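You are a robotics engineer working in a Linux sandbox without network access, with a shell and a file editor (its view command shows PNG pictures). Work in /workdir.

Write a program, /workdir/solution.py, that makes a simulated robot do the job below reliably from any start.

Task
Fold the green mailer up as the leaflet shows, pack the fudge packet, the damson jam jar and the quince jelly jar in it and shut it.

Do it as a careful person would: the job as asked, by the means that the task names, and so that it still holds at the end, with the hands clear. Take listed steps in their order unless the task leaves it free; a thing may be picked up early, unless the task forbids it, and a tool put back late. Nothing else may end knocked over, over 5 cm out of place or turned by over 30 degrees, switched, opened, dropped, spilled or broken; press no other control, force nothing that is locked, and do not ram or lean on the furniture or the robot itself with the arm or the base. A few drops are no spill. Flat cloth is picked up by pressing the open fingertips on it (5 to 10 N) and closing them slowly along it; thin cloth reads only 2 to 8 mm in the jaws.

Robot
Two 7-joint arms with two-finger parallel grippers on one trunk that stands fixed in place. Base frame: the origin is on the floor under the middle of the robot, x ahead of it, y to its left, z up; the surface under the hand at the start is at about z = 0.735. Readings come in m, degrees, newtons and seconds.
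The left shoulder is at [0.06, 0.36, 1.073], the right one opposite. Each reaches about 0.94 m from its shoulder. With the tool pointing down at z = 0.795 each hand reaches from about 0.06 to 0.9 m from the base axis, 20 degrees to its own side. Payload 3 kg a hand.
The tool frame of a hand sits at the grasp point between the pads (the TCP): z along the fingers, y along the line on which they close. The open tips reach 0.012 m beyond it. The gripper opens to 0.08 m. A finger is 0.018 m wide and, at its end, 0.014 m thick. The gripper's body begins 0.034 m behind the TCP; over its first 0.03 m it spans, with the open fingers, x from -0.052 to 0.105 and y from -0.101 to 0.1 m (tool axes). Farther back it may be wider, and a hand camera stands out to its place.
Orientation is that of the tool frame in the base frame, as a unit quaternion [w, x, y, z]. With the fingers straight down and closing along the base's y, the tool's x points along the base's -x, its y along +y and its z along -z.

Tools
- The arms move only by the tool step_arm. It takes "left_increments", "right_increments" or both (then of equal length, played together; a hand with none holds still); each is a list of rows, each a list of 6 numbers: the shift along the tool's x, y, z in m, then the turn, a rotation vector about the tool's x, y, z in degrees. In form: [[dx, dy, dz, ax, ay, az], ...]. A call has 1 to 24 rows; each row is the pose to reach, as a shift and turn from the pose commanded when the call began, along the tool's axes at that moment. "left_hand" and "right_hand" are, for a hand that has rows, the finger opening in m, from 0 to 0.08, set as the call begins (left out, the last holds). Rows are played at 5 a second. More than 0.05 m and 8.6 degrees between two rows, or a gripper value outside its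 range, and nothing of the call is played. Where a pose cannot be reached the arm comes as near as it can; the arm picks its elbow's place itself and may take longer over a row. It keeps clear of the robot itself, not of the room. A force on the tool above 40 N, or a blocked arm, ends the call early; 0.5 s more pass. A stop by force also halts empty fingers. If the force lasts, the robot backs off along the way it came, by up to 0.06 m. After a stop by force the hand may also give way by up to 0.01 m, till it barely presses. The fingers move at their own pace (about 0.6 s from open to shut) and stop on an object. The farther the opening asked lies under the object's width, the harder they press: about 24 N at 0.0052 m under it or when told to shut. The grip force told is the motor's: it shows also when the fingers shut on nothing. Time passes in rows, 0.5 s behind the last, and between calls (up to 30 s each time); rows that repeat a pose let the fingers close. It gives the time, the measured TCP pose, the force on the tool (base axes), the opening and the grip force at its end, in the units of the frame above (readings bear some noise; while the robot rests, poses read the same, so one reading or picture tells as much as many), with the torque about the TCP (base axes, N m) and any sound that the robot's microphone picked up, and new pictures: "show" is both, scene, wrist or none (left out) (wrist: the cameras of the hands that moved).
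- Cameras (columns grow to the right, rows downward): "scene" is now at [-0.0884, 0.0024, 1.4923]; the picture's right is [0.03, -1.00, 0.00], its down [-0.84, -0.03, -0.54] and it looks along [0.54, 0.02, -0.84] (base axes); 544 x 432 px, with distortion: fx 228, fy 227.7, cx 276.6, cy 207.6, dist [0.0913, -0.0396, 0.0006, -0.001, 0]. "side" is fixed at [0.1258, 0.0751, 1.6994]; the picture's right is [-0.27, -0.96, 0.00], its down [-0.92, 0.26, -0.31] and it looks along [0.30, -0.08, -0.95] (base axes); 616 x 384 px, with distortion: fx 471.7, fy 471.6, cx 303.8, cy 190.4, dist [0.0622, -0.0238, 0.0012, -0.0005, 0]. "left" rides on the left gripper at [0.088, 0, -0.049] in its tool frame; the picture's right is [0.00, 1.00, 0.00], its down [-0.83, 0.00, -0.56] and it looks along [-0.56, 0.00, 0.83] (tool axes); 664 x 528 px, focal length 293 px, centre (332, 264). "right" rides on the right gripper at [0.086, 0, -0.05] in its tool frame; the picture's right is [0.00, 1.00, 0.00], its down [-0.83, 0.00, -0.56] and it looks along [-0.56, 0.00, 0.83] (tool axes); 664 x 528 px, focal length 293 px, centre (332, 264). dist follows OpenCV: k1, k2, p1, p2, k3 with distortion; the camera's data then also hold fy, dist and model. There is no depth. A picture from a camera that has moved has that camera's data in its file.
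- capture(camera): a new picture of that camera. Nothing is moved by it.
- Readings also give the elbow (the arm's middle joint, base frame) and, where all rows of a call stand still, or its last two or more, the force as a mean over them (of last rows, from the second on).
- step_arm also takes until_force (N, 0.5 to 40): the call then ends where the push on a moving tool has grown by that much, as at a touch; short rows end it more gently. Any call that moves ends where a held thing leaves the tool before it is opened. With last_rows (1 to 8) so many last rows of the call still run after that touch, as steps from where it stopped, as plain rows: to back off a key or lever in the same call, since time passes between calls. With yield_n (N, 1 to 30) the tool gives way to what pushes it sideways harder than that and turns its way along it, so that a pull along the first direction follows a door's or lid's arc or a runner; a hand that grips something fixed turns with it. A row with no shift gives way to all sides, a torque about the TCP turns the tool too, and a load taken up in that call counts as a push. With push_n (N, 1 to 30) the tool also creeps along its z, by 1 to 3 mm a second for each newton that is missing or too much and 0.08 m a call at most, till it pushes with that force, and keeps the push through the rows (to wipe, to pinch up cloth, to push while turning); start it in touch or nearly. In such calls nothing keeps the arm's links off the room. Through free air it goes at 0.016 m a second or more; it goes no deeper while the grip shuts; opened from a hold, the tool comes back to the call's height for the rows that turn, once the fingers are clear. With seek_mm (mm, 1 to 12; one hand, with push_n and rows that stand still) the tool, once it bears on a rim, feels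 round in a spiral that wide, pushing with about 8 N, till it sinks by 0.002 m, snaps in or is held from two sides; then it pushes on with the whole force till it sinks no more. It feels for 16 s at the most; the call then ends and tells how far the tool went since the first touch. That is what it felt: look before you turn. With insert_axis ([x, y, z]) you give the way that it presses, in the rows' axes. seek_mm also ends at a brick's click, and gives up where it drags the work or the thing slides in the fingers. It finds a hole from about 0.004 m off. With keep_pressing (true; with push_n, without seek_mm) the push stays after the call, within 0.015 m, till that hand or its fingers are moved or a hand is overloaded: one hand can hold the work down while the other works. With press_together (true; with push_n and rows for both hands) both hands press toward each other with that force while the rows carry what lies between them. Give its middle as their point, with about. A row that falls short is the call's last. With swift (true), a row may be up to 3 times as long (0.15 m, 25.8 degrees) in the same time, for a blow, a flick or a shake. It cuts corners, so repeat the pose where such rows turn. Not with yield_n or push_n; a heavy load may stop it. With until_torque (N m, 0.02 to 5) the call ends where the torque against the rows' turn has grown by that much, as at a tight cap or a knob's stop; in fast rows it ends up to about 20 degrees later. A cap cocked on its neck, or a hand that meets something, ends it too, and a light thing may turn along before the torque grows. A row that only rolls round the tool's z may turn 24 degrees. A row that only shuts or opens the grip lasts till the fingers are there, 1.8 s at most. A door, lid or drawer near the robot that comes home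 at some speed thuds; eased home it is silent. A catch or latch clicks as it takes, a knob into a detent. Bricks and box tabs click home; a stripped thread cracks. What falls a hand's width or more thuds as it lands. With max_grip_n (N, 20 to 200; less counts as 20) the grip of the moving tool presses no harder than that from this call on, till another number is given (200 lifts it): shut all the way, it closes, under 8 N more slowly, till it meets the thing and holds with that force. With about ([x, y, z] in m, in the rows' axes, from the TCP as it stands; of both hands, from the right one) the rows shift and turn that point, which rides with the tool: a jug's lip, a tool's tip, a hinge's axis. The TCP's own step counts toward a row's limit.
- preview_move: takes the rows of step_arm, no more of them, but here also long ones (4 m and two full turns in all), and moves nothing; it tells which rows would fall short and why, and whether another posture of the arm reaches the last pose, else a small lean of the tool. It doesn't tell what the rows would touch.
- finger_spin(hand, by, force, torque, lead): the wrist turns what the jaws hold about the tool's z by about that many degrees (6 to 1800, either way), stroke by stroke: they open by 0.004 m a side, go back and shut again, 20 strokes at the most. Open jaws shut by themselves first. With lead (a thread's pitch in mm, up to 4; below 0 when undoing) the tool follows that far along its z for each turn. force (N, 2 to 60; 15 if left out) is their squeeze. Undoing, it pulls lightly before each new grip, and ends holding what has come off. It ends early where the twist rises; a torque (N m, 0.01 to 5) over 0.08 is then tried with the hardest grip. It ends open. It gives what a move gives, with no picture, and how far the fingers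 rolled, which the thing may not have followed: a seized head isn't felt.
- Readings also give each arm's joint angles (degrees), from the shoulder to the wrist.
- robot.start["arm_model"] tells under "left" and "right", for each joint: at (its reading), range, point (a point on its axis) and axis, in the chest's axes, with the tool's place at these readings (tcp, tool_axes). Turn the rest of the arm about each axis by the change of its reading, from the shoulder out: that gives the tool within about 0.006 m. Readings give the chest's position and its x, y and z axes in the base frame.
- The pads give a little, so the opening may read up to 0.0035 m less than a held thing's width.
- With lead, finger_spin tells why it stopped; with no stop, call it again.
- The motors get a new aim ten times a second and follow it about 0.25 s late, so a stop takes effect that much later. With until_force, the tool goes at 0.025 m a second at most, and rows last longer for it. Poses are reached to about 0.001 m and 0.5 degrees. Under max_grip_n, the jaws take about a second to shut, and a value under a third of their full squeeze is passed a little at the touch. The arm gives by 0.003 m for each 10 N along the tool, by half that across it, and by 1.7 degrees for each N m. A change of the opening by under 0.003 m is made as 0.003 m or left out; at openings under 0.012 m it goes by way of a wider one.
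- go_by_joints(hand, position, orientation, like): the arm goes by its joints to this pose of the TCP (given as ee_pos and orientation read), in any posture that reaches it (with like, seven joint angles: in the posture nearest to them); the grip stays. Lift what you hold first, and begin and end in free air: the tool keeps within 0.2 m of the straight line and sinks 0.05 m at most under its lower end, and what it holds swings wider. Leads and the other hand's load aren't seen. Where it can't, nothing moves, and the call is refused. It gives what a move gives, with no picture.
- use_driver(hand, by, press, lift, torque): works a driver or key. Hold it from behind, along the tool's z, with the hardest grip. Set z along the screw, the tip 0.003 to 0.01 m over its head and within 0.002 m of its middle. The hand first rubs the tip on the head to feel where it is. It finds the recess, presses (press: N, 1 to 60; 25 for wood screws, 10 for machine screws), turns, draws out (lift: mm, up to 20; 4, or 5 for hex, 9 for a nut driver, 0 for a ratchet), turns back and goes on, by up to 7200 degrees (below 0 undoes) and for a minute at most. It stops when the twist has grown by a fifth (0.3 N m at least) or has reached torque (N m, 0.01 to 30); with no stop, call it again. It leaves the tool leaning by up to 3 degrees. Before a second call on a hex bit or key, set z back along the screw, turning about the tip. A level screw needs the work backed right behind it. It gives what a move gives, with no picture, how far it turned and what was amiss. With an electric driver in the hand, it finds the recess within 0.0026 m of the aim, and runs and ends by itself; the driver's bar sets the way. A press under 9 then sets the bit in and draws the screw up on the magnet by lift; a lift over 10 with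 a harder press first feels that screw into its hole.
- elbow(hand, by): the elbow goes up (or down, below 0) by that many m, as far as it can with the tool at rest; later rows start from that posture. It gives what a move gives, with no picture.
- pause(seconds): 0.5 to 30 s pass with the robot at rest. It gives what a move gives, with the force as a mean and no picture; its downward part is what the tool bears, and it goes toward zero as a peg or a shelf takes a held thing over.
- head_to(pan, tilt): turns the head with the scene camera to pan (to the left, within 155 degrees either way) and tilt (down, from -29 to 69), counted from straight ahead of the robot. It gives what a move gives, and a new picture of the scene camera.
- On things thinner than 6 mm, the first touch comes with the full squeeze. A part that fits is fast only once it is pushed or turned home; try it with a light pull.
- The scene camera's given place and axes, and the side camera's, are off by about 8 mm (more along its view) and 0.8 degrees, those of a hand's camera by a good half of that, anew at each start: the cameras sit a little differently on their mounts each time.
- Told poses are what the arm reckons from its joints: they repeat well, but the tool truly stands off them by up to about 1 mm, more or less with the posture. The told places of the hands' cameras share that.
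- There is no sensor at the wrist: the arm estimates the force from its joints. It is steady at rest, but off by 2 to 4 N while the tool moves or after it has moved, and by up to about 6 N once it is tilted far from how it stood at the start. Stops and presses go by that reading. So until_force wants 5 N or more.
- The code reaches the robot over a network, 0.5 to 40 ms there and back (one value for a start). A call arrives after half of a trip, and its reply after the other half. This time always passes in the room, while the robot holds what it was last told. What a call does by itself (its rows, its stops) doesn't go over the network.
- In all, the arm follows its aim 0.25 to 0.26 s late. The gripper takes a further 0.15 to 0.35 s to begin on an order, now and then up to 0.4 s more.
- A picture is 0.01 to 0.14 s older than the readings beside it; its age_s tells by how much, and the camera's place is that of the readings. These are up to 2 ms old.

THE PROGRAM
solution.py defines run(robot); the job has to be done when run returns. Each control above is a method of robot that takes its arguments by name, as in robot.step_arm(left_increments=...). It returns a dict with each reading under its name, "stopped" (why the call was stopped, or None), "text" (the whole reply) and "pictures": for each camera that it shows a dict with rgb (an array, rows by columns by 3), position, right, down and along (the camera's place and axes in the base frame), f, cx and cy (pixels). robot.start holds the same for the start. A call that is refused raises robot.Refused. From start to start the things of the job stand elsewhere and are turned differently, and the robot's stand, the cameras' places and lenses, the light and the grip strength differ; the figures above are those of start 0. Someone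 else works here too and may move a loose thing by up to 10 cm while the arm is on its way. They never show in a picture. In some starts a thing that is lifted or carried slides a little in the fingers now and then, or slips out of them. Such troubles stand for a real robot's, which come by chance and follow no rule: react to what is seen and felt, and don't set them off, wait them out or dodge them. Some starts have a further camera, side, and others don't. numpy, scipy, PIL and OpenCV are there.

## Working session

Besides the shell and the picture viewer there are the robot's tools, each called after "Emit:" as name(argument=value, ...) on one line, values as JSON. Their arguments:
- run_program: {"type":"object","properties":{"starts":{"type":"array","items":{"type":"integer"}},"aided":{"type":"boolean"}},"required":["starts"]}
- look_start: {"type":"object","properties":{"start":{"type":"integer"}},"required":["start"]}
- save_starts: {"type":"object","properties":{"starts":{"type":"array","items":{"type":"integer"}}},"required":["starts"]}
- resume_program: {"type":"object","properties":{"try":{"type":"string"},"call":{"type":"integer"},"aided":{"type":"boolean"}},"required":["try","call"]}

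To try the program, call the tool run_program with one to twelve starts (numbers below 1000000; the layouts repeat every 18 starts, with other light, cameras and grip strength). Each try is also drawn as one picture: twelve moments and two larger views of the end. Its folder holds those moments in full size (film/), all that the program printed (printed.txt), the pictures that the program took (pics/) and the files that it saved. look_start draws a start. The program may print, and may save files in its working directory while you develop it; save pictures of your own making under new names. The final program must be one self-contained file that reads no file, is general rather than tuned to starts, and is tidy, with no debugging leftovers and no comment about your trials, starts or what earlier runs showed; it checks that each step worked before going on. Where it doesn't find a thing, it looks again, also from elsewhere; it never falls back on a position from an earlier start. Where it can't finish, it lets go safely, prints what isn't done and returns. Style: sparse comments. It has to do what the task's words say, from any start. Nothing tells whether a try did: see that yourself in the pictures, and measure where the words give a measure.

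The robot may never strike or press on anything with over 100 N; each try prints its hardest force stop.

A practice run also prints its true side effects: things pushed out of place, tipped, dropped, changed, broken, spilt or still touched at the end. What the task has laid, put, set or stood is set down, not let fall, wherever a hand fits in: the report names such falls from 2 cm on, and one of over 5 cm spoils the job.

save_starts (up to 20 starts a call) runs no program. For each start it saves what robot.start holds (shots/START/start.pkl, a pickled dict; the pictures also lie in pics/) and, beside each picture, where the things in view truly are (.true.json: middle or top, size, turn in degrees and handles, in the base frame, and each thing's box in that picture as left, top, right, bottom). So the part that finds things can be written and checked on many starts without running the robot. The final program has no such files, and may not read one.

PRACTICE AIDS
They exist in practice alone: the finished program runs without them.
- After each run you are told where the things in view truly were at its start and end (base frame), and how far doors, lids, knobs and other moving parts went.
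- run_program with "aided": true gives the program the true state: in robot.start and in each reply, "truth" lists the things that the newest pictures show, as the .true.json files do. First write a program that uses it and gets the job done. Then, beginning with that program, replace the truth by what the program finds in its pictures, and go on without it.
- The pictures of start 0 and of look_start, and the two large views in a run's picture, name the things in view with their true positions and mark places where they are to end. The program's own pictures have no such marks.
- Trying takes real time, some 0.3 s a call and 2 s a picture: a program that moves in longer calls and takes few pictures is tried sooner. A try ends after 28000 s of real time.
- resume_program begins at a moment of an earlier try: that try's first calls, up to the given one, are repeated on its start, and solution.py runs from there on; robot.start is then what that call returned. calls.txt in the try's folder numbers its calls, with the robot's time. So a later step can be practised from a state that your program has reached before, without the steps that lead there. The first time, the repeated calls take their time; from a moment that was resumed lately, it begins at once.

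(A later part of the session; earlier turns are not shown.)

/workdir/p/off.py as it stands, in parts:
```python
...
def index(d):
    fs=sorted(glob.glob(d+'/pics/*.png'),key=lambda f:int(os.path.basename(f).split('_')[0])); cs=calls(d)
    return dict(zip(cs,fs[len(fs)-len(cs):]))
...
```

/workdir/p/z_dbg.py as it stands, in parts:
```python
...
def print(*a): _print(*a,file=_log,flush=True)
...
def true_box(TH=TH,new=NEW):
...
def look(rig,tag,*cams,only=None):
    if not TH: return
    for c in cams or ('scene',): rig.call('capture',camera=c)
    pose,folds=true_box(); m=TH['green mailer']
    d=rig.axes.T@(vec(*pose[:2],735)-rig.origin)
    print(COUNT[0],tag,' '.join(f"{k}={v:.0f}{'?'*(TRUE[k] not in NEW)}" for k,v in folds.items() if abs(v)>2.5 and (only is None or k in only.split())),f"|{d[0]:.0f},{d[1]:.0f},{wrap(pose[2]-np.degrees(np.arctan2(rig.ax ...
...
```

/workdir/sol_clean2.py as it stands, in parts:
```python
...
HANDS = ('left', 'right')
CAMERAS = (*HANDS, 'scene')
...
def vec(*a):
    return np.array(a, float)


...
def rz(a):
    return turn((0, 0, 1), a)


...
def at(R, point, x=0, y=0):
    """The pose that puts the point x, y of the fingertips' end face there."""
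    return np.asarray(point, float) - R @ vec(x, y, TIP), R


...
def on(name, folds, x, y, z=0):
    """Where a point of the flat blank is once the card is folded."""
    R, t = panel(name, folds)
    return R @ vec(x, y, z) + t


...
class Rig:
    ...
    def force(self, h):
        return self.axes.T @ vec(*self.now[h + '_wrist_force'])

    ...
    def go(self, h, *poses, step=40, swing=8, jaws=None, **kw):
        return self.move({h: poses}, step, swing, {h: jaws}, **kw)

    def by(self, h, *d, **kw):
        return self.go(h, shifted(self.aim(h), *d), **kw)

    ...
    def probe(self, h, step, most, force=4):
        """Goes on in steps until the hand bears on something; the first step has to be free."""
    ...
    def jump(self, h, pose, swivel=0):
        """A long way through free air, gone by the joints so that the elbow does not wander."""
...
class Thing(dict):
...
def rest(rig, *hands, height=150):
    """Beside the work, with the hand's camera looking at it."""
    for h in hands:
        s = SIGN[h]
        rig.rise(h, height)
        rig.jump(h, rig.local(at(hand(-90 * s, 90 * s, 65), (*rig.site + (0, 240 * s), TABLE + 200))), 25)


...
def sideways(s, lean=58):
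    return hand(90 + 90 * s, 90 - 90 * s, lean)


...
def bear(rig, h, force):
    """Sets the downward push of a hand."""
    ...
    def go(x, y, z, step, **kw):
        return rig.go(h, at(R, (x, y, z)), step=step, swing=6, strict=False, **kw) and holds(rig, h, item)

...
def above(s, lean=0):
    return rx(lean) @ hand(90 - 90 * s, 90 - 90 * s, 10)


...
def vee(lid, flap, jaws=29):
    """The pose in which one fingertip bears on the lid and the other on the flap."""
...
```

View /workdir/runs/164_start59/film.png

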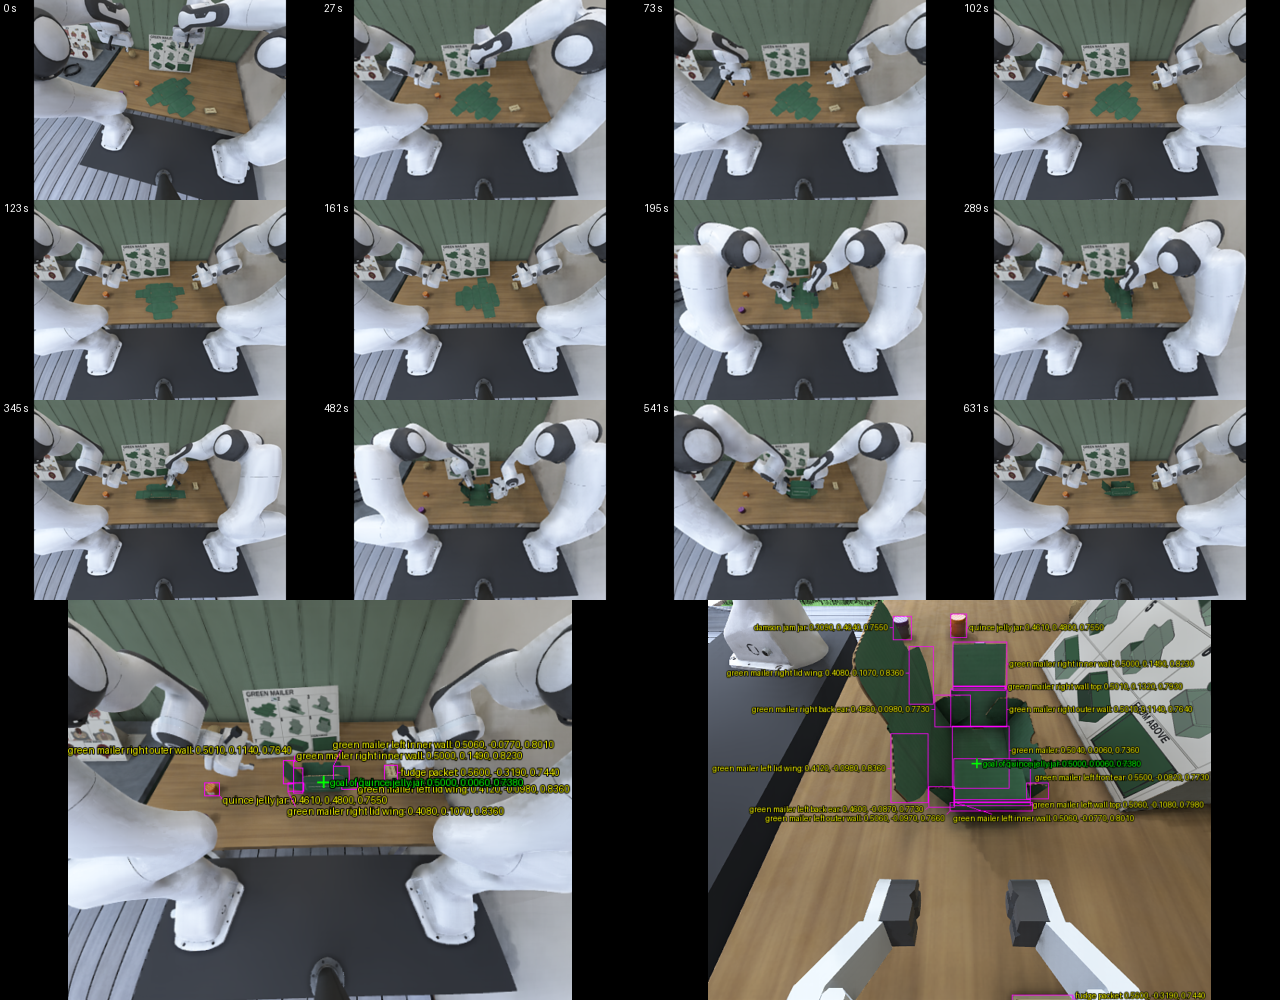

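View /workdir/runs/164_start60/film.png

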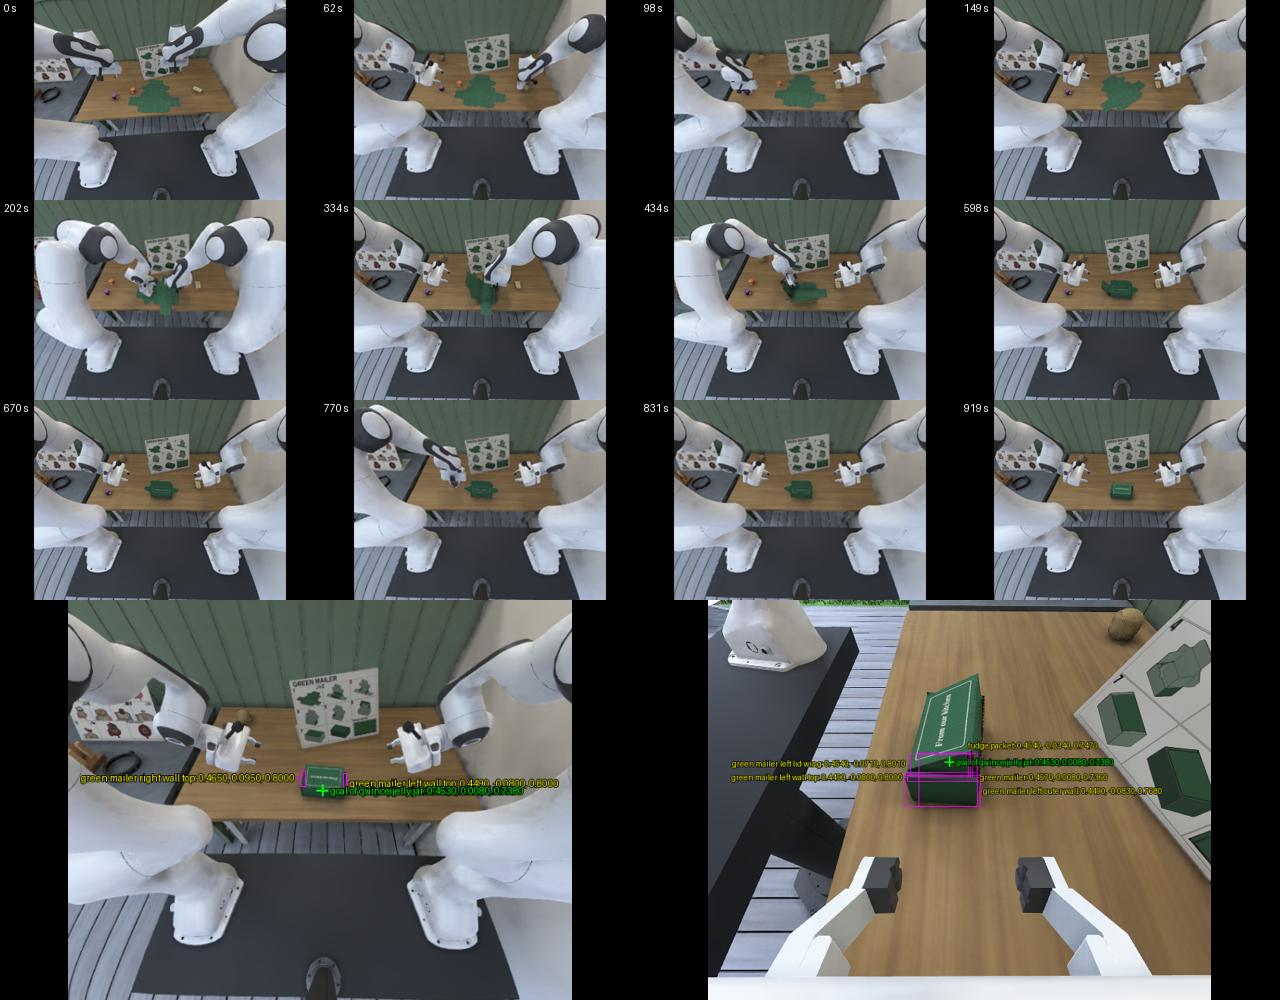

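```bash
cd /workdir; tail -150 runs/164_start59/calls.txt | cut -c1-200; ls runs/164_start59/pics | tail -30; tail -40 runs/164_start60/calls.txt | cut -c1-200; ls runs/164_start60/pics | tail -12
```

```text
163 324.6 s capture
164 324.6 s capture
165 328.1 s step_arm
166 329.6 s step_arm
167 330.7 s step_arm
168 331.6 s step_arm
169 334.4 s go_by_joints
170 334.4 s capture
171 334.4 s capture
172 334.4 s capture
173 337.8 s go_by_joints
174 338.9 s step_arm
175 340.0 s step_arm
176 341.7 s step_arm
177 344.0 s step_arm
178 344.7 s step_arm
179 344.7 s capture
180 344.8 s capture
181 346.8 s go_by_joints
182 348.3 s step_arm
183 349.4 s step_arm
184 354.7 s step_arm
185 355.8 s step_arm
186 356.7 s step_arm
187 358.1 s step_arm
188 363.4 s step_arm
189 364.5 s step_arm
190 366.2 s step_arm
191 367.4 s step_arm
192 368.9 s step_arm
193 370.3 s step_arm
194 372.4 s step_arm
195 377.1 s step_arm
196 402.6 s pause
197 404.3 s step_arm
198 405.2 s step_arm
199 406.9 s go_by_joints
200 406.9 s capture
201 407.0 s capture
202 411.1 s go_by_joints
203 412.2 s step_arm
204 413.4 s step_arm
205 415.1 s step_arm
206 417.2 s step_arm
207 417.9 s step_arm
208 419.4 s step_arm
209 420.6 s step_arm
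210 421.5 s step_arm
211 424.7 s go_by_joints
212 424.7 s capture
213 424.8 s capture
214 426.9 s go_by_joints
215 427.8 s step_arm
216 428.9 s step_arm
217 434.2 s step_arm
218 435.7 s step_arm
219 436.8 s step_arm
220 438.1 s step_arm
221 443.4 s step_arm
222 444.5 s step_arm
223 445.4 s step_arm
224 446.6 s step_arm
225 448.1 s step_arm
226 449.4 s step_arm
227 451.5 s step_arm
228 456.2 s step_arm
229 481.7 s pause
230 483.4 s step_arm
231 484.2 s step_arm
232 485.9 s go_by_joints
233 485.9 s capture
234 486.0 s capture
235 488.2 s step_arm
236 493.7 s go_by_joints
237 494.6 s step_arm
238 495.7 s step_arm
239 501.0 s step_arm
240 501.9 s step_arm
241 502.6 s step_arm
242 503.4 s step_arm
243 504.1 s step_arm
244 504.8 s step_arm
245 505.5 s step_arm
246 506.2 s step_arm
247 506.9 s step_arm
248 507.7 s step_arm
249 508.4 s step_arm
250 509.1 s step_arm
251 511.2 s step_arm
252 512.8 s step_arm
253 513.9 s step_arm
254 514.8 s step_arm
255 518.6 s go_by_joints
256 519.3 s step_arm
257 523.6 s go_by_joints
258 524.8 s step_arm
259 525.9 s step_arm
260 527.2 s step_arm
261 532.6 s step_arm
262 533.5 s step_arm
263 536.2 s step_arm
264 538.5 s step_arm
265 539.6 s step_arm
266 540.5 s step_arm
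267 541.3 s step_arm
268 544.0 s step_arm
269 544.7 s step_arm
270 547.4 s step_arm
271 550.1 s step_arm
272 550.8 s step_arm
273 551.6 s step_arm
274 554.3 s step_arm
275 555.0 s step_arm
276 557.7 s step_arm
277 558.4 s step_arm
278 561.5 s step_arm
279 562.5 s step_arm
280 565.6 s step_arm
281 566.5 s step_arm
282 569.2 s step_arm
283 569.9 s step_arm
284 572.6 s step_arm
285 575.4 s step_arm
286 576.1 s step_arm
287 578.8 s step_arm
288 579.7 s step_arm
289 582.4 s step_arm
290 585.5 s step_arm
291 588.6 s step_arm
292 589.6 s step_arm
293 592.3 s step_arm
294 595.0 s step_arm
295 595.7 s step_arm
296 598.4 s step_arm
297 601.1 s step_arm
298 601.9 s step_arm
299 604.7 s step_arm
300 605.6 s step_arm
301 606.3 s step_arm
302 609.4 s step_arm
303 610.1 s step_arm
304 610.9 s step_arm
305 614.0 s step_arm
306 615.7 s step_arm
307 617.5 s step_arm
308 622.1 s go_by_joints
309 623.6 s step_arm
310 625.3 s step_arm
311 626.2 s step_arm
312 631.2 s go_by_joints
132_right.json
132_right.png
133_scene.json
133_scene.png
191_left.json
191_left.png
192_scene.json
192_scene.png
198_left.json
198_left.png
199_right.json
199_right.png
200_scene.json
200_scene.png
207_left.json
207_left.png
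208_scene.json
208_scene.png
230_left.json
230_left.png
231_scene.json
231_scene.png
242_right.json
242_right.png
243_scene.json
243_scene.png
265_right.json
265_right.png
266_scene.json
266_scene.png
456 861.3 s step_arm
457 864.5 s step_arm
458 866.2 s step_arm
459 868.1 s step_arm
460 869.9 s step_arm
461 870.7 s step_arm
462 872.2 s go_by_joints
463 872.2 s capture
464 872.3 s capture
465 874.3 s go_by_joints
466 875.1 s step_arm
467 876.2 s step_arm
468 878.9 s step_arm
469 880.7 s step_arm
470 881.4 s step_arm
471 883.5 s go_by_joints
472 883.6 s capture
473 883.6 s capture
474 885.1 s go_by_joints
475 888.2 s step_arm
476 889.0 s step_arm
477 889.7 s step_arm
478 890.5 s step_arm
479 891.2 s step_arm
480 891.9 s step_arm
481 892.7 s step_arm
482 898.2 s step_arm
483 901.4 s step_arm
484 902.3 s step_arm
485 904.3 s step_arm
486 905.2 s step_arm
487 905.9 s step_arm
488 907.5 s go_by_joints
489 910.2 s go_by_joints
490 912.0 s step_arm
491 913.7 s step_arm
492 914.6 s go_by_joints
493 916.4 s step_arm
494 918.1 s step_arm
495 919.0 s go_by_joints
476_right.json
476_right.png
477_scene.json
477_scene.png
502_left.json
502_left.png
503_scene.json
503_scene.png
511_left.json
511_left.png
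512_scene.json
512_scene.png
```

```bash
cd /workdir; cat p/z_dbg.py p/mk.py p/fin.py p/xa.py p/sm.sh; cat p/w_look.py
```

```text
import json, time as _time, traceback
TRUE={'base':'green mailer','front':'front wall','back':'back wall','lid':'lid','flap':'tuck flap'}
for n,w in(('L','left'),('R','right')):
    for k,v in(('fear','front ear'),('bear','back ear'),('out','outer wall'),('top','wall top'),('in','inner wall'),('wing','lid wing')): TRUE[k+n]=w+' '+v
MID={'base':(0,0),'front':(0,-80),'back':(0,80.6),'lid':(0,159.4)}
for n,s in(('L',-1),('R',1)):
    for k,v in(('fear',(108.8,-79)),('bear',(108.8,79)),('out',(122.4,0)),('top',(157.3,0)),('in',(191.3,0)),('wing',(102.5,159.1))): MID[k+n]=(s*v[0],v[1])
TH,NEW,COUNT,LOG,STATES={},{},[0],{},{}
_call=Rig.call; _print=print; _log=open('log.txt','w'); ROOM=[999,0]
def print(*a): _print(*a,file=_log,flush=True)
def _counted(self,name,**kw):
    COUNT[0]+=1; r=_call(self,name,**kw)
    ROOM[:]=min(ROOM,[round(min(999,self.room('right',vec(*self.now['right_joint angles']))-(self.wall<-900)*0)),COUNT[0]])
    if name=='capture':
        LOG[COUNT[0]]=r.get('truth') or []
        for x in LOG[COUNT[0]]: k=x['name'].replace('green mailer ',''); TH[k]=NEW[k]=x
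    else: NEW.clear()
    return r
Rig.call=_counted
def extra(t): return ' | '.join(l for l in t.split('\n') if l and not l.startswith(('time','left_','right_','chest','head','left joints','right joints','stops so','truth')))
def trace(rig,reply):
    if 'as was asked' in (reply['stopped'] or ''): return
    print('  MSG',COUNT[0],extra(reply['text'])[:200]); say(rig,'  ',*HANDS)
def say(rig,tag,*hs):
    for h in hs: print(f"{tag} {h[0]} p={rig.pose(h)[0].round().astype(int)} F={rig.force(h).round().astype(int)} o={rig.opening(h):.0f} q={np.round(rig.now[h+'_joint angles']).astype(int)}".replace('  ',' '))
def true_box(TH=TH,new=NEW):
    folds={k:TH[v]['now'] for k,v in TRUE.items() if 'now' in TH.get(v,{})}
    def fresh(k): return k=='base' or (TRUE[k] in new and fresh(HINGES[k][0]))
    ks=[k for k in MID if TRUE[k] in new and fresh(k)]
    m=TH.get('green mailer')
    if m is None: return None,folds
    if len(ks)<2: return (m['centre'][0]*1000,m['centre'][1]*1000,m['yaw']),folds
    P=np.array([on(k,folds,*MID[k])[:2] for k in ks]); Q=np.array([new[TRUE[k]]['centre'][:2] for k in ks])*1000
    a=(P-P.mean(0))@[1,1j]; b=(Q-Q.mean(0))@[1,1j]; yaw=np.degrees(np.angle((b*a.conj()).sum()))
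    pose=(*(Q.mean(0)-rz(yaw)[:2,:2]@P.mean(0)),yaw)
    for w,e in(('back','bear'),('front','fear')):
        for k in(e+'L',e+'R'):
            if TRUE[w] not in new and TRUE[k] in new:
                c=rz(-yaw)@(vec(*new[TRUE[k]]['centre'])*1000-vec(*pose[:2],735))
                folds[w]=min(np.arange(0,120,.5),key=lambda a:np.linalg.norm(on(k,{**folds,w:a},*MID[k])-c)); TH[TRUE[w]]={'now':folds[w]}
    return pose,folds
def error(rig,tag,item=None):
    if not TH:
        t=rig.box if item is None else item
        return print(COUNT[0],tag,t.name[:6],' '.join(f'{k}={v:.0f}' for k,v in t.items() if abs(v)>4 and k!='z'))
    if item is not None:
        x=TH.get(item.name)
        if x: print(COUNT[0],tag,item.name[:6],f"at {item['x']:.0f},{item['y']:.0f} err {item['x']-1000*x['centre'][0]:.1f},{item['y']-1000*x['centre'][1]:.1f}",f"{wrap(item['yaw']-x['yaw'],180):.1f}"*(item.period>10),f"tilt{x['tilt']}"*(x['tilt']>0))
        return
    pose,folds=true_box(); b=rig.box; d=rz(-pose[2])@vec(b['x']-pose[0],b['y']-pose[1],0)
    print(COUNT[0],tag,f"at {pose[0]:.0f},{pose[1]:.0f},{pose[2]:.0f} err {d[0]:.1f},{d[1]:.1f},{wrap(b['yaw']-pose[2]):.1f}",' '.join(f"{k}={v:.0f}{'?'*(TRUE[k] not in NEW)}"+f"({b[k]-v:+.0f})"*int(abs(b[k]-v)>3) for k,v in folds.items() if abs(v)>4 or abs(b[k]-v)>4),f"t{TH['green mailer']['tilt']}"*(TH['green mailer']['tilt']>0))
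def look(rig,tag,*cams,only=None):
    if not TH: return
    for c in cams or ('scene',): rig.call('capture',camera=c)
    pose,folds=true_box(); m=TH['green mailer']
    d=rig.axes.T@(vec(*pose[:2],735)-rig.origin)
    print(COUNT[0],tag,' '.join(f"{k}={v:.0f}{'?'*(TRUE[k] not in NEW)}" for k,v in folds.items() if abs(v)>2.5 and (only is None or k in only.split())),f"|{d[0]:.0f},{d[1]:.0f},{wrap(pose[2]-np.degrees(np.arctan2(rig.axes[1,0],rig.axes[0,0]))):.1f}",f"t{m['tilt']}"*(m['tilt']>0))
def gf(rig,h): return f"g={rig.now[h+'_grip_force']:.1f}"+' CLICK'*('click' in rig.heard)
VERBOSE=False; ONLY='back lid flap wingL wingR'
def st(rig,s,t):
    A=WORKER[s]; e=END[s]
    F=rig.force(A).round(); M=(rig.axes.T@rig.now[A+'_moment']).round(2); g=gf(rig,A); tail=f"{g} op{rig.opening(A):.1f} {rig.pose(A)[0].round()} {F} {M}"
    if not TH or not VERBOSE: return print(COUNT[0],t,tail)
    for c in CAMERAS: rig.call('capture',camera=c)
    pose,f=true_box(); f={**dict.fromkeys(TRUE,np.nan),**f}; o=f['out'+e]; t2=o+f['top'+e]; i=t2+f['in'+e]
    d=rig.axes.T@(vec(*pose[:2],735)-rig.origin)
    q=lambda k:'?'*(TRUE[k] not in NEW)
    print(COUNT[0],t,f"f{f['front']:.0f}{q('front')} b{f['back']:.0f}{q('back')} l{f['lid']:.0f} o{o:.1f}{q('out'+e)} t{f['top'+e]:.1f}{q('top'+e)} tab{q('in'+e)}={90.83+63.02*cs(o)+6.78*cs(t2)+63.9*cs(i):.2f},{1.5+63.02*sn(o)+6.78*sn(t2)+63.9*sn(i):.1f}",tail,f"box{d[0]:.0f},{d[1]:.0f},{wrap(pose[2]-np.degrees(np.arctan2(rig.axes[1,0],rig.axes[0,0]))):.1f}",'T%s'%TH['green mailer']['tilt'])
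def mark(rig,name):
    STATES[name]=dict(call=COUNT[0],mounts={k:v.tolist() for k,v in rig.mounts.items()},things=[{k:float(v) for k,v in t.items()} for t in (rig.box,*rig.items)],
        origin=rig.origin.tolist(),axes=rig.axes.tolist(),site=list(map(float,rig.site)),folds=dict(rig.folds),more={k:float(v) for k,v in vars(rig).items() if isinstance(v,(float,int))},aided=bool(TH))
    print('@',COUNT[0],name,f"t={rig.now['time']:.0f}",'room',ROOM); ROOM[0]=999
def restore(rig,S):
    COUNT[0]=S['call']; rig.origin,rig.axes,rig.site=np.array(S['origin']),np.array(S['axes']),np.array(S['site']); vars(rig).update(S['more']); rig.where=vec(*rig.origin[:2],np.degrees(np.arctan2(rig.axes[1,0],rig.axes[0,0])),0); rig.folds=S.get('folds',dict(front=62,back=56))
    for k,v in S['mounts'].items(): rig.mounts[k][:]=v
    for t,v in zip((rig.box,*rig.items),S['things']): t.update(v)
    for x in rig.robot.start.get('truth') or (): TH[x['name'].replace('green mailer ','')]=x
RESUME=STOP=None
STAGES=[f for _,fs in STEPS for f in fs]
def run(robot):
    rig=Rig(robot); names=[f.__name__ for f in STAGES]; first=0
    if RESUME: restore(rig,RESUME[1]); first=names.index(RESUME[0])
    try:
        for f in STAGES[first:]:
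            if f.__name__==STOP: break
            mark(rig,f.__name__); f(rig)
        else: print('DONE'); _print('DONE')
        mark(rig,STOP or 'end')
    except Exception as e:
        for p in print,_print: p('FAILED',COUNT[0],repr(e),[f'{x.name}:{x.lineno}' for x in traceback.extract_tb(e.__traceback__)][1:])
    json.dump(STATES,open('states.json','w')); json.dump(LOG,open('truth.json','w'))
#!/usr/bin/env python3
"""mk.py [stop=STAGE] [run=N from=STAGE] [v=1] [x=extra.py]"""
import sys,json,glob
a=dict(x.split('=') for x in sys.argv[1:])
files='a_base v_eye w_look x_item b_flat c_side d_pack e_shut y_main z_dbg'.split()
s=''.join(open(f'/workdir/p/{f}.py').read() for f in files)
if 'x' in a: s+=open('/workdir/p/'+a['x']).read()
if 'stop' in a: s+=f"STOP={a['stop']!r}\n"
if 'v' in a: s+="VERBOSE=True\n"
if 'run' in a:
    d=glob.glob(f"/workdir/runs/{int(a['run']):03d}_"+('start'+a['s'] if 's' in a else '*'))[0]; S=json.load(open(d+'/states.json'))[a['from']]
    s+=f"RESUME={(a.get('as',a['from']),S)!r}\n"; print(d.split('/')[-1],S['call'])
open('/workdir/solution.py','w').write(s); compile(s,'s','exec')
#!/usr/bin/env python3
import ast,builtins,re
s=''.join(open(f'/workdir/p/{f}.py').read() for f in 'a_base v_eye w_look x_item b_flat c_side d_pack e_shut y_main'.split())
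s=''.join(l for l in s.splitlines(True) if not l.rstrip().endswith('#D'))
t=ast.parse(s)
stored={n.id for n in ast.walk(t) if isinstance(n,ast.Name) and isinstance(n.ctx,ast.Store)}|{n.name for n in ast.walk(t) if isinstance(n,(ast.FunctionDef,ast.ClassDef))}|{n.arg for n in ast.walk(t) if isinstance(n,ast.arg)}|{(a.asname or a.name) for n in ast.walk(t) if isinstance(n,(ast.Import,ast.ImportFrom)) for a in n.names}|{n.name for n in ast.walk(t) if isinstance(n,ast.ExceptHandler)}
loaded={n.id for n in ast.walk(t) if isinstance(n,ast.Name) and isinstance(n.ctx,ast.Load)}|{n.attr for n in ast.walk(t) if isinstance(n,ast.Attribute)}
print('undefined',{n.id for n in ast.walk(t) if isinstance(n,ast.Name)}-stored-set(dir(builtins)))
print('unused',stored-loaded)
for f in ast.walk(t):
    if isinstance(f,ast.FunctionDef):
        st={n.id for n in ast.walk(f) if isinstance(n,ast.Name) and isinstance(n.ctx,ast.Store)}|{n.arg for n in ast.walk(f) if isinstance(n,ast.arg)}
        u=st-{n.id for n in ast.walk(f) if isinstance(n,ast.Name) and isinstance(n.ctx,ast.Load)}-{'_'}
        if u: print('unused in',f.name,u)
print('long',[(i+1,len(l)) for i,l in enumerate(s.splitlines()) if len(l)>125], 'lines',s.count('\n'),'prints',s.count('print('))
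open('/workdir/solution.py','w').write(s)
def shut(rig):
    see(rig, 'left', 'scene', wingR=94)
    R = sideways(1, 80)
    rig.jump('left', at(R, (220, 0, 150)), 25)
    rig.go('left', at(R, (120, -5, 95)), at(R, (87.5, -5, 83)), jaws=44, step=12)
    rig.probe('left', (0, 0, -2), 10, 9)
    for lid in 6,15,25,31,36,40,43,46,49,52,56,60:
        ok=rig.go('right', vee(lid, 114), step=6, strict=False)
        look(rig,f'L{lid}',*CAMERAS,only=ONLY); print('    ',rig.force('right').round(),rig.force('left').round(),rig.pose('left')[0].round(1))
        if not ok: break
STAGES[-1]=shut
#!/bin/bash
# sm.sh RUN : short summary of the logs
for d in /workdir/runs/$1_*; do echo "== $(basename $d) $(grep -h '^wall\|^site' $d/log.txt | cut -c1-40| tr '\n' ' ') room $(grep -o 'room \[[-0-9]*, [0-9]*' $d/log.txt | tr -d '[,' | sort -k2 -n | head -1) rolls $(grep -c ' roll[0-9]' $d/log.txt) shuts $(grep -c ' shut g' $d/log.txt) minq $(grep -o 'see 0\.[0-9]*' $d/log.txt | sort | head -1)"; grep -h 'MSG\|missed\|lost\|unseen\|POSTURE\|REFUSED\|False\|FAILED\|^pressed' $d/log.txt | cut -c1-${2:-170}; done


def snap(rig, *cameras):
    return [Picture(rig.call('capture', camera=c)['pictures'][c], rig.mounts[c]) for c in cameras or CAMERAS]


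def rest(rig, *hands, height=150):
    """Beside the work, with the hand's camera looking at it."""
    for h in hands:
        s = SIGN[h]
        rig.rise(h, height)
        rig.jump(h, rig.local(at(hand(-90 * s, 90 * s, 65), (*rig.site + (0, 240 * s), TABLE + 200))), 25)


def hunt(pictures, thing, loose, near=None):
    """Searches the table, or that many mm round the last place, and fits the best places of several headings."""
    step, period = (15, 360) if thing.solid is None else (7, thing.period)
    xs, ys = np.arange(200, 850, step), np.arange(-600, 620, step)
    if near:
        xs, ys = (thing[k] + np.arange(-near, near + 1, step) for k in 'xy')
    last, rough, fitted = dict(thing), [], [(0, dict(thing))]
    for first in range(0, period, 40):
        rough.append((search(pictures, thing, xs, ys, np.arange(first, min(first + 40, period), 8)), dict(thing)))
    for score, place in rough:
        if score > max(.3, *(r[0] - .1 for r in rough)):
            thing.update(place)
            fitted.append((fit(pictures, thing, loose), dict(thing)))
    quality, place = max(fitted, key=lambda f: f[0])
    thing.update(place if quality > .15 else last)
    return quality


def follow(pictures, thing, loose, enough):
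    """Fits a thing where it was last; if that does not agree well enough, it is searched for nearby."""
    last = dict(thing)
    quality = fit(pictures, thing, loose)
    if quality < enough:
        thing.update(last)
        quality = hunt(pictures, thing, loose, 140)
    return quality


def find(rig, item):
    """Looks for an item from the resting places, and then from nearer by."""
    rest(rig, *HANDS)
    pictures = snap(rig)
    for h, x in (None, 0), ('left', 380), ('right', 380), ('left', 560), ('right', 560):
        if h:
            rig.jump(h, rig.local((vec(x, 360 * SIGN[h], TABLE + 280), DOWN)))
            pictures += snap(rig, h, 'scene')
            rest(rig, h)
        if hunt(pictures, item, item.loose) > .3:
            return
    raise Trouble(f'the {item.name} was not found')


def expect(rig, **folds):
    """Sets the mailer's folds to the angles last given, and returns what may differ from them, and by how much."""
    rig.folds.update(folds)
    rig.box.update(dict.fromkeys(HINGES, 0), **rig.folds)
    return dict(x=15, y=15, yaw=8, **{k: 10 for k, a in rig.folds.items() if a not in (0, 90)})


def see(rig, *cameras, **folds):
    """Measures the mailer and works in its frame from then on."""
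    box, loose = rig.box, expect(rig, **folds)
    for _ in range(3):
        last, quality = dict(box), follow(snap(rig, *cameras), box, loose, .6)
        error(rig, f'see {quality:.2f}')  #D
        if quality > .6:
            return rig.frame(box['x'], box['y'], box['yaw'], box['back'] * box['tipped'])
        box.update(last)
    raise Trouble('the mailer does not look as it should')


def see_fallen(rig, *guesses):
    """Measures the mailer after it has slipped, starting from the guess that agrees best."""
    pictures, last, loose, found = snap(rig), dict(rig.box), expect(rig), []
    for guess in guesses:
        rig.box.update({**last, **rig.folds, **guess})
        found.append((follow(pictures, rig.box, loose, .75), dict(rig.box)))
    rig.box.update(max(found, key=lambda f: f[0])[1])
    print('fallen', [(round(q, 2), round(b['back'])) for q, b in found])  #D
    see(rig, front=rig.box['front'], back=rig.box['back'])


def check(rig, **least):
    for fold, angle in least.items():
        if rig.box[fold] < angle:
            raise Trouble(f'the fold "{fold}" stands at only {rig.box[fold]:.0f} degrees')


def bare(pictures, xy):
    """Whether some picture shows bare table at each of these places."""
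    points = np.insert(np.asarray(xy, float), 2, TABLE, axis=-1)
    return np.max([p.read('wood', p.project(points)[0]) for p in pictures], axis=0) > .5


def find_wall(rig):
    ys = np.arange(-720, -500, 5)
    table = bare(snap(rig, 'scene'), np.stack(np.meshgrid(np.arange(450, 751, 50), ys), -1)).sum(1) >= 3
    rig.wall = float(min([-510, *ys[table]]))
    print('wall', rig.wall)  #D


def choose_site(rig, pictures):
    """As far out as is handy, with room before the leaflet to turn the blank."""
    grid = np.stack(np.meshgrid(np.arange(580, 740, 8), np.arange(-200, 201, 8)), -1).reshape(-1, 2) + (0, MIDDLE)
    taken = grid[~bare(pictures, grid)]
    for thing in rig.box, *rig.items:
        for solid in thing.solids():
            hull = cv2.convexHull(np.float32(solid[:, :2]))
            taken = [p for p in taken if cv2.pointPolygonTest(hull, tuple(map(float, p)), True) < -18]
    rig.turning = min([480, *(x - np.sqrt(245 ** 2 - (y - MIDDLE) ** 2) for x, y in taken)])
    rig.site = vec(np.clip(rig.turning + 60, 440, 470), MIDDLE)
    rig.turning = max(rig.turning, 395.0)
    print('site', rig.turning, rig.site)  #D


def survey(rig):
    """Finds everything, and learns from several views of the blank how the cameras really sit."""
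    rig.call('head_to', pan=0, tilt=55)
    rest(rig, *HANDS)
    find_wall(rig)
    for _ in range(3):
        pictures = snap(rig, 'scene')
        for h in HANDS:
            for x, camera in (440, 180), (520, 0):
                rig.jump(h, rig.local((vec(x, 60 + 60 * SIGN[h], TABLE + 240), hand(camera))))
                pictures += snap(rig, h)
            rest(rig, h)
            pictures += snap(rig, h)
        if hunt(pictures, rig.box, dict(x=30, y=30, yaw=20)) > .15:
            quality = fit(pictures, rig.box, dict(x=30, y=30, yaw=20), rig.mounts.values(), (30, 24, 18, 12, 8, 5, 3, 2, 2))
            error(rig, f'survey {quality:.2f}')  #D
            if quality > .8:
                break
        for mount in rig.mounts.values():
            mount[:] = 0
    else:
        raise Trouble('the blank was not found')
    for item in rig.items:
        if hunt(pictures, item, item.loose) < .3:
            find(rig, item)
    choose_site(rig, pictures)
    return pictures
```

```bash
cd /workdir; sed -n 1,100p p/v_eye.py; cat p/x_item.py; ls runs/164_start59/film
```

```text
def ramp(a, low, high):
    return np.clip((a - low) / (high - low), 0, 1)


class Picture:
    """A camera's picture, with its colours taken relative to the wooden table."""

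    def __init__(self, data, mount):
        self.eye, self.mount = 1000 * vec(*data['position']), mount
        self.axes = np.array([data['right'], data['down'], data['along']], float)
        self.focal, self.centre = vec(data['f'], data.get('fy', data['f'])), vec(data['cx'], data['cy'])
        self.barrel = data.get('dist', (0, 0))[:2]
        r, g, b = cv2.split(np.log(cv2.GaussianBlur(np.float32(data['rgb']), (0, 0), .8) + 4))
        wood = (r - g > .03) & (r - g < .36) & (g - b > .15)
        green, blue, light = (c - (np.median(c[wood]) if wood.any() else 0) for c in (g - r, b - g, g))
        card = ramp(green, .05, .55)
        other = 1 - ramp(green, .3, .42)
        self.maps = {'card': card * ramp(blue, .6, .4),
                     'green': ramp(green, .42, .56) * ramp(blue, .6, .4),
                     'wood': ramp(abs(green), .16, .08) * ramp(blue, .22, .12),
                     'damson': ramp(blue, .3, .6) * ramp(green, .2, .1),
                     'quince': ramp(green, -.1, -.24) * ramp(blue, .3, .15),
                     'fudge': ramp(green + blue, .03, .23) * ramp(blue, .34, .24) * ramp(light, .05, .25) * other,
                     'jar': ramp(np.hypot(green / .32, blue / .4), .15, .9) * other,
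                     'packet': ramp(green + blue, .02, .24) * other}
        for name in 'damson', 'quince', 'fudge', 'jar', 'packet':
            self.maps[name] = cv2.morphologyEx(self.maps[name], cv2.MORPH_CLOSE, np.ones((3, 3)))

    def project(self, points):
        """Pixels and depths of points in the base frame."""
        tilt = Rotation.from_rotvec(self.mount[3:], degrees=True).as_matrix()
        p = ((points - self.eye) @ self.axes.T - self.mount[:3]) @ tilt
        xy = p[..., :2] / np.maximum(p[..., 2:], 1)
        r = np.minimum((xy ** 2).sum(-1, keepdims=True), 2.5)
        return self.centre + self.focal * xy * (1 + r * (self.barrel[0] + r * self.barrel[1])), p[..., 2]

    def read(self, name, pixels):
        return sample(self.maps[name], pixels)


def sample(image, pixels):
    return map_coordinates(image, np.moveaxis(pixels[..., ::-1], -1, 0), order=1)


def oblong(x0, x1, y0, y1):
    return (x0, y0), (x1, y0), (x1, y1), (x0, y1)


def prism(outline, low, high):
    return np.array([(x, y, z) for z in (low, high) for x, y in outline], float)


EAR = (87.4, 51), (132.5, 51), (132.5, 94), (105, 110), (87.4, 110)
OUTLINES = {'base': oblong(-90.8, 90.8, -49, 49), 'front': oblong(-87.4, 87.4, -112, -49),
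            'back': oblong(-87.4, 87.4, 49, 112), 'lid': oblong(-79.6, 79.6, 112, 206.6),
            'flap': [(s * x, y) for s in (-1, 1) for x, y in ((74.5, 206.6), (74.5, 245), (69, 258), (56, 263))]}
for _end, _s in (('L', -1), ('R', 1)):
    for _name, _outline in (
            ('fear', [(x, -y) for x, y in EAR]), ('bear', EAR), ('out', oblong(90.8, 153.8, -50, 50)),
            ('top', oblong(153.8, 160.6, -49, 49)), ('in', ((160.6, -45), (221.9, -42.5), (221.9, 42.5), (160.6, 45))),
            ('wing', ((79.6, 115), (96, 117), (112, 126), (126, 141), (133, 157), (133, 181), (79.6, 199)))):
        OUTLINES[_name + _end] = [(_s * x, y) for x, y in _outline]


class Thing(dict):
    """A place, a heading and fold angles, with the convex solids that they arrange."""

    def __init__(self, name, colour, edge, solid=None, period=360):
        super().__init__(dict.fromkeys(('x', 'y', 'yaw', 'tipped', *HINGES), 0.0), z=TABLE)
        self.name, self.colour, self.edge, self.solid, self.period = name, colour, edge, solid, period
        self.width = 0 if solid is None else np.ptp(solid[:, 1])
        self.loose = dict(x=20, y=20, yaw=20) if period > 10 else dict(x=20, y=20)

    def place(self):
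        return vec(self['x'], self['y'], self['z'])

    def parts(self):
        if self.solid is not None:
            return [self.solid]
        Q, shift = tipping(self['back'] * self['tipped'])
        return [(prism(OUTLINES[k], -1.5, 1.5) @ R.T + t) @ Q.T + shift for k in OUTLINES for R, t in [panel(k, self)]]

    def solids(self):
        return [p @ rz(self['yaw']).T + self.place() for p in self.parts()]

    def spots(self):
        """Points that should show the thing's colour and, round an item, points that should not."""
        inside = np.vstack([(p[len(p) // 2:] - p[len(p) // 2:].mean(0)) * k + p[len(p) // 2:].mean(0)
                            for p in self.parts() for k in ((.7,) if self.solid is None else (.2, .5, .8))])
        if self.solid is None:
            return inside, np.full(len(inside), 1 / len(inside))
        around = prism(circle(62, 12), 0, 0)[:12]
        return np.vstack([inside, around]), np.r_[np.full(len(inside), 1 / len(inside)), np.full(12, -1 / 12)]


def circle(radius, n):
    return [(radius * cs(a), radius * sn(a)) for a in np.arange(n) * 360 / n]



HOVER = 105


def nip(rig, h, width):
    """Closes the jaws in steps until they hold something soft."""
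    for jaws in width + np.arange(1, -18, -3):
        rig.grip(h, jaws, 6, max_grip_n=20)
        if rig.now[h + '_grip_force'] > 6:
            return


def holds(rig, h, item):
    return abs(rig.opening(h) - item.width + 2) < 7 and rig.now[h + '_grip_force'] > 2


def grasp(rig, h, item, bearings, height):
    """The handiest bearing for an item, and the turn from it that its shape, its neighbours and the arm ask for."""
    parts = np.vstack([BULK, (0, 47, TIP), (0, -47, TIP)])

    def cost(R, a):
        p, Q = at(rz(a) @ R, item.place() + (0, 0, height))
        low = [b[:2] for b in parts @ Q.T + p if b[2] < TABLE + 48]
        room = min([45, *(np.linalg.norm(b - other.place()[:2]) for b in low for other in rig.items if other is not item)])
        return 30 * (45 - room) + abs(a) + max(rig.posture(h, (p + (0, 0, z), Q), 25)[0] for z in (0, HOVER - height))

    turns = wrap(item['yaw'] + vec(0, 180)) if item.period > 1 else (0, -45, 45, -90, 90)
    least, i, a = min((cost(R, a) + 30 * i, i, a) for i, R in enumerate(bearings) for a in turns)
    if least == np.inf:
        raise Trouble(f'the {item.name} is out of reach')
    return bearings[i], a


def take(rig, h, item, bearings, height):
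    """Picks an item up by a little. It is looked at again on the way down, as it may have been moved."""
    def pose(z):
        turned = a + wrap(item['yaw'] - a, 180) if item.period > 1 else a
        return rig.local(at(rz(turned) @ R, item.place() + (0, 0, z)))

    level = None
    for _ in range(14):
        if level is None:
            level, (R, a) = HOVER, grasp(rig, h, item, bearings, height)
            rig.travel(h, pose(level), level, 80, 25)
        was = item.place()
        if follow(snap(rig, h), item, item.loose, .55) < .25:
            print('unseen', level)  #D
            if level == HOVER:
                find(rig, item)
            level = None
            continue
        error(rig, f'take {level}', item)  #D
        settled, level = level < HOVER and np.linalg.norm(item.place() - was) < 8, 60
        rig.go(h, pose(level), step=25)
        if not settled:
            continue
        if rig.go(h, pose(height), step=8, until_force=9, strict=False):
            if item.period > 1:
                nip(rig, h, item.width)
            else:
                rig.grip(h, 0, 6, max_grip_n=200)
            if holds(rig, h, item) and rig.by(h, 0, 0, 12, step=5, strict=False) and holds(rig, h, item):
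                rig.load = h
                return R
        say(rig, 'missed', h)  #D
        rig.grip(h, 80, max_grip_n=200)
        level = None
    raise Trouble(f'the {item.name} could not be picked up')


def set_down(rig, h, item, pose):
    """Lowers a held item until it stands, and lets go."""
    rig.go(h, pose, step=5, until_force=9, strict=False)
    held = holds(rig, h, item)
    rig.grip(h, item.width + 5, max_grip_n=200)
    rig.load = None
    return held


def park(rig, item, pictures):
    """Stands an item aside, out of the way of the blank and the hands."""
    h = HANDS[int(item['y'] < rig.box['y'])]
    others = [other.place()[:2] for other in rig.items if other is not item]
    near, out, height = (560, 330, 5) if item.period > 1 else (380, 470, 12)
    ring = np.array(circle(55, 12))
    spots = [vec(x, MIDDLE + SIGN[h] * y) for x in range(near, 641, 20) for y in (out, out + 30, out + 60)]
    spots = [p for p in spots if all(np.linalg.norm(p - o) > 105 for o in others)
             and (bare(pictures, p + ring) | (np.linalg.norm(p + ring - item.place()[:2], axis=1) < 60)).all()]
    if not spots:
        raise Trouble(f'there is no room to stand the {item.name} aside')
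    spot = min(spots, key=lambda p: np.linalg.norm(p - item.place()[:2]) + abs(p[0] - 460) + 2 * abs(p[1]))
    for _ in range(4):
        R = take(rig, h, item, (hand(180, 0, 18), hand(180, 0, 33)), height)
        way = np.linspace(item.place()[:2], spot, 20)
        lift = 47 if min(np.linalg.norm(way - o, axis=1).min() for o in others) < 85 else 12
        rig.by(h, 0, 0, lift - 12, step=12, strict=False)
        if rig.go(h, at(R, (*spot, height + lift)), at(R, (*spot, height + 10)), step=16, swing=6, strict=False) \
                and set_down(rig, h, item, at(R, (*spot, height))):
            item.update(x=spot[0], y=spot[1], yaw=0)
            rig.grip(h, 70, 2)
            return rest(rig, h)
        say(rig, 'lost', h)  #D
        item['x'], item['y'] = rig.pose(h)[0][:2]
        if holds(rig, h, item):
            set_down(rig, h, item, at(rig.pose(h)[1], (item['x'], item['y'], height)))
        rig.grip(h, 80, max_grip_n=200)
    raise Trouble(f'the {item.name} could not be stood aside')


def clear_table(rig):
    pictures = survey(rig)
    for item in sorted(rig.items, key=lambda item: -abs(item['y'])):
        if item.period > 1 or item['y'] < MIDDLE + 450:
            park(rig, item, pictures)
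00_0s.png
01_27s.png
02_73s.png
03_102s.png
04_123s.png
05_161s.png
06_195s.png
07_289s.png
08_345s.png
09_482s.png
10_541s.png
11_631s.png
```

```bash
cd /workdir; cat > p/xc.py <<'EOF'
def items_in(rig):
    pose,folds=true_box()
    for it in rig.items:
        x=TH.get(it.name)
        if x: print('   item',it.name[:6],(rz(-pose[2])@(vec(*x['centre'])*1000-vec(*pose[:2],735))).round(1),'tilt',x['tilt'],'?'*(it.name not in NEW))
_cw=crease_wings
def crease_wings(rig):
    look(rig,'packed',*CAMERAS,only=ONLY); items_in(rig); _cw(rig)
STAGES[[f.__name__ for f in STAGES].index('crease_wings')]=crease_wings
def tuck(rig):
    def press(lid, lean):
        R = above(-1, lean)
        return at(R, on('lid', {'back': 89.5, 'lid': lid}, 15, 189, -1.5), y=14.5 * np.sign(R[1, 1]))
    def lk(t):
        look(rig,t,*CAMERAS,only=ONLY+' front'); pose,f=true_box()
        try: print('     F',rig.force('right').round(),rig.force('left').round(),'tip',on('flap',f,0,FLAPTIP).round(1))
        except Exception as e: print(e)
    R = sideways(1, 80)
    rig.jump('left', at(R, (220, 0, 150)), 25)
    rig.go('left', at(R, (120, -5, 95)), at(R, (87.5, -5, 83)), jaws=44, step=12)
    rig.probe('left', (0, 0, -2), 10, 9)
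    rig.go('right', *[vee(lid, 114) for lid in np.linspace(6, 60, 20)], step=6)
    lk('L60'); items_in(rig)
    for w in (63, 45), (67, 30), (72, 15), (80, 8), (86, 3):
        home = rig.go('right', press(*w), step=3, swing=5, strict=False)
        lk(f'P{w[0]}')
        if not home: items_in(rig); break
    if home:
        bear(rig, 'right', 18)
        home = rig.pose('right')[0][2] < press(86, 3)[0][2] - 2
        print('pressed', rig.pose('right')[0][2] - press(86, 3)[0][2], home)  #D
    rig.by('right', 0, 0, 70, step=10)
    rig.by('left', 40, 0, 40)
    rest(rig, *HANDS)
    return home
EOF
grep -n "flap" p/v_eye.py
```

```text
58:            'flap': [(s * x, y) for s in (-1, 1) for x, y in ((74.5, 206.6), (74.5, 245), (69, 258), (56, 263))]}
```

```bash
cd /workdir; sed -n 100,112p p/v_eye.py; echo "FLAPTIP=263" >> p/xc.py; p/mk.py v=1 x=xc.py
```

```text
def search(pictures, thing, xs, ys, yaws):
    """Puts the thing where its colour is on a grid of places, and tells how well that agrees (1 at best)."""
    spots, weights = thing.spots()
    grid = np.stack(np.meshgrid(xs, ys, thing['z']), -1).reshape(-1, 1, 3)
    best = -1
    for yaw in yaws:
        points = grid + spots @ rz(yaw).T
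        seen, known = 0, .3
        for picture in pictures:
            pixels = picture.project(points)[0]
            own = picture.read(thing.colour, pixels)
```

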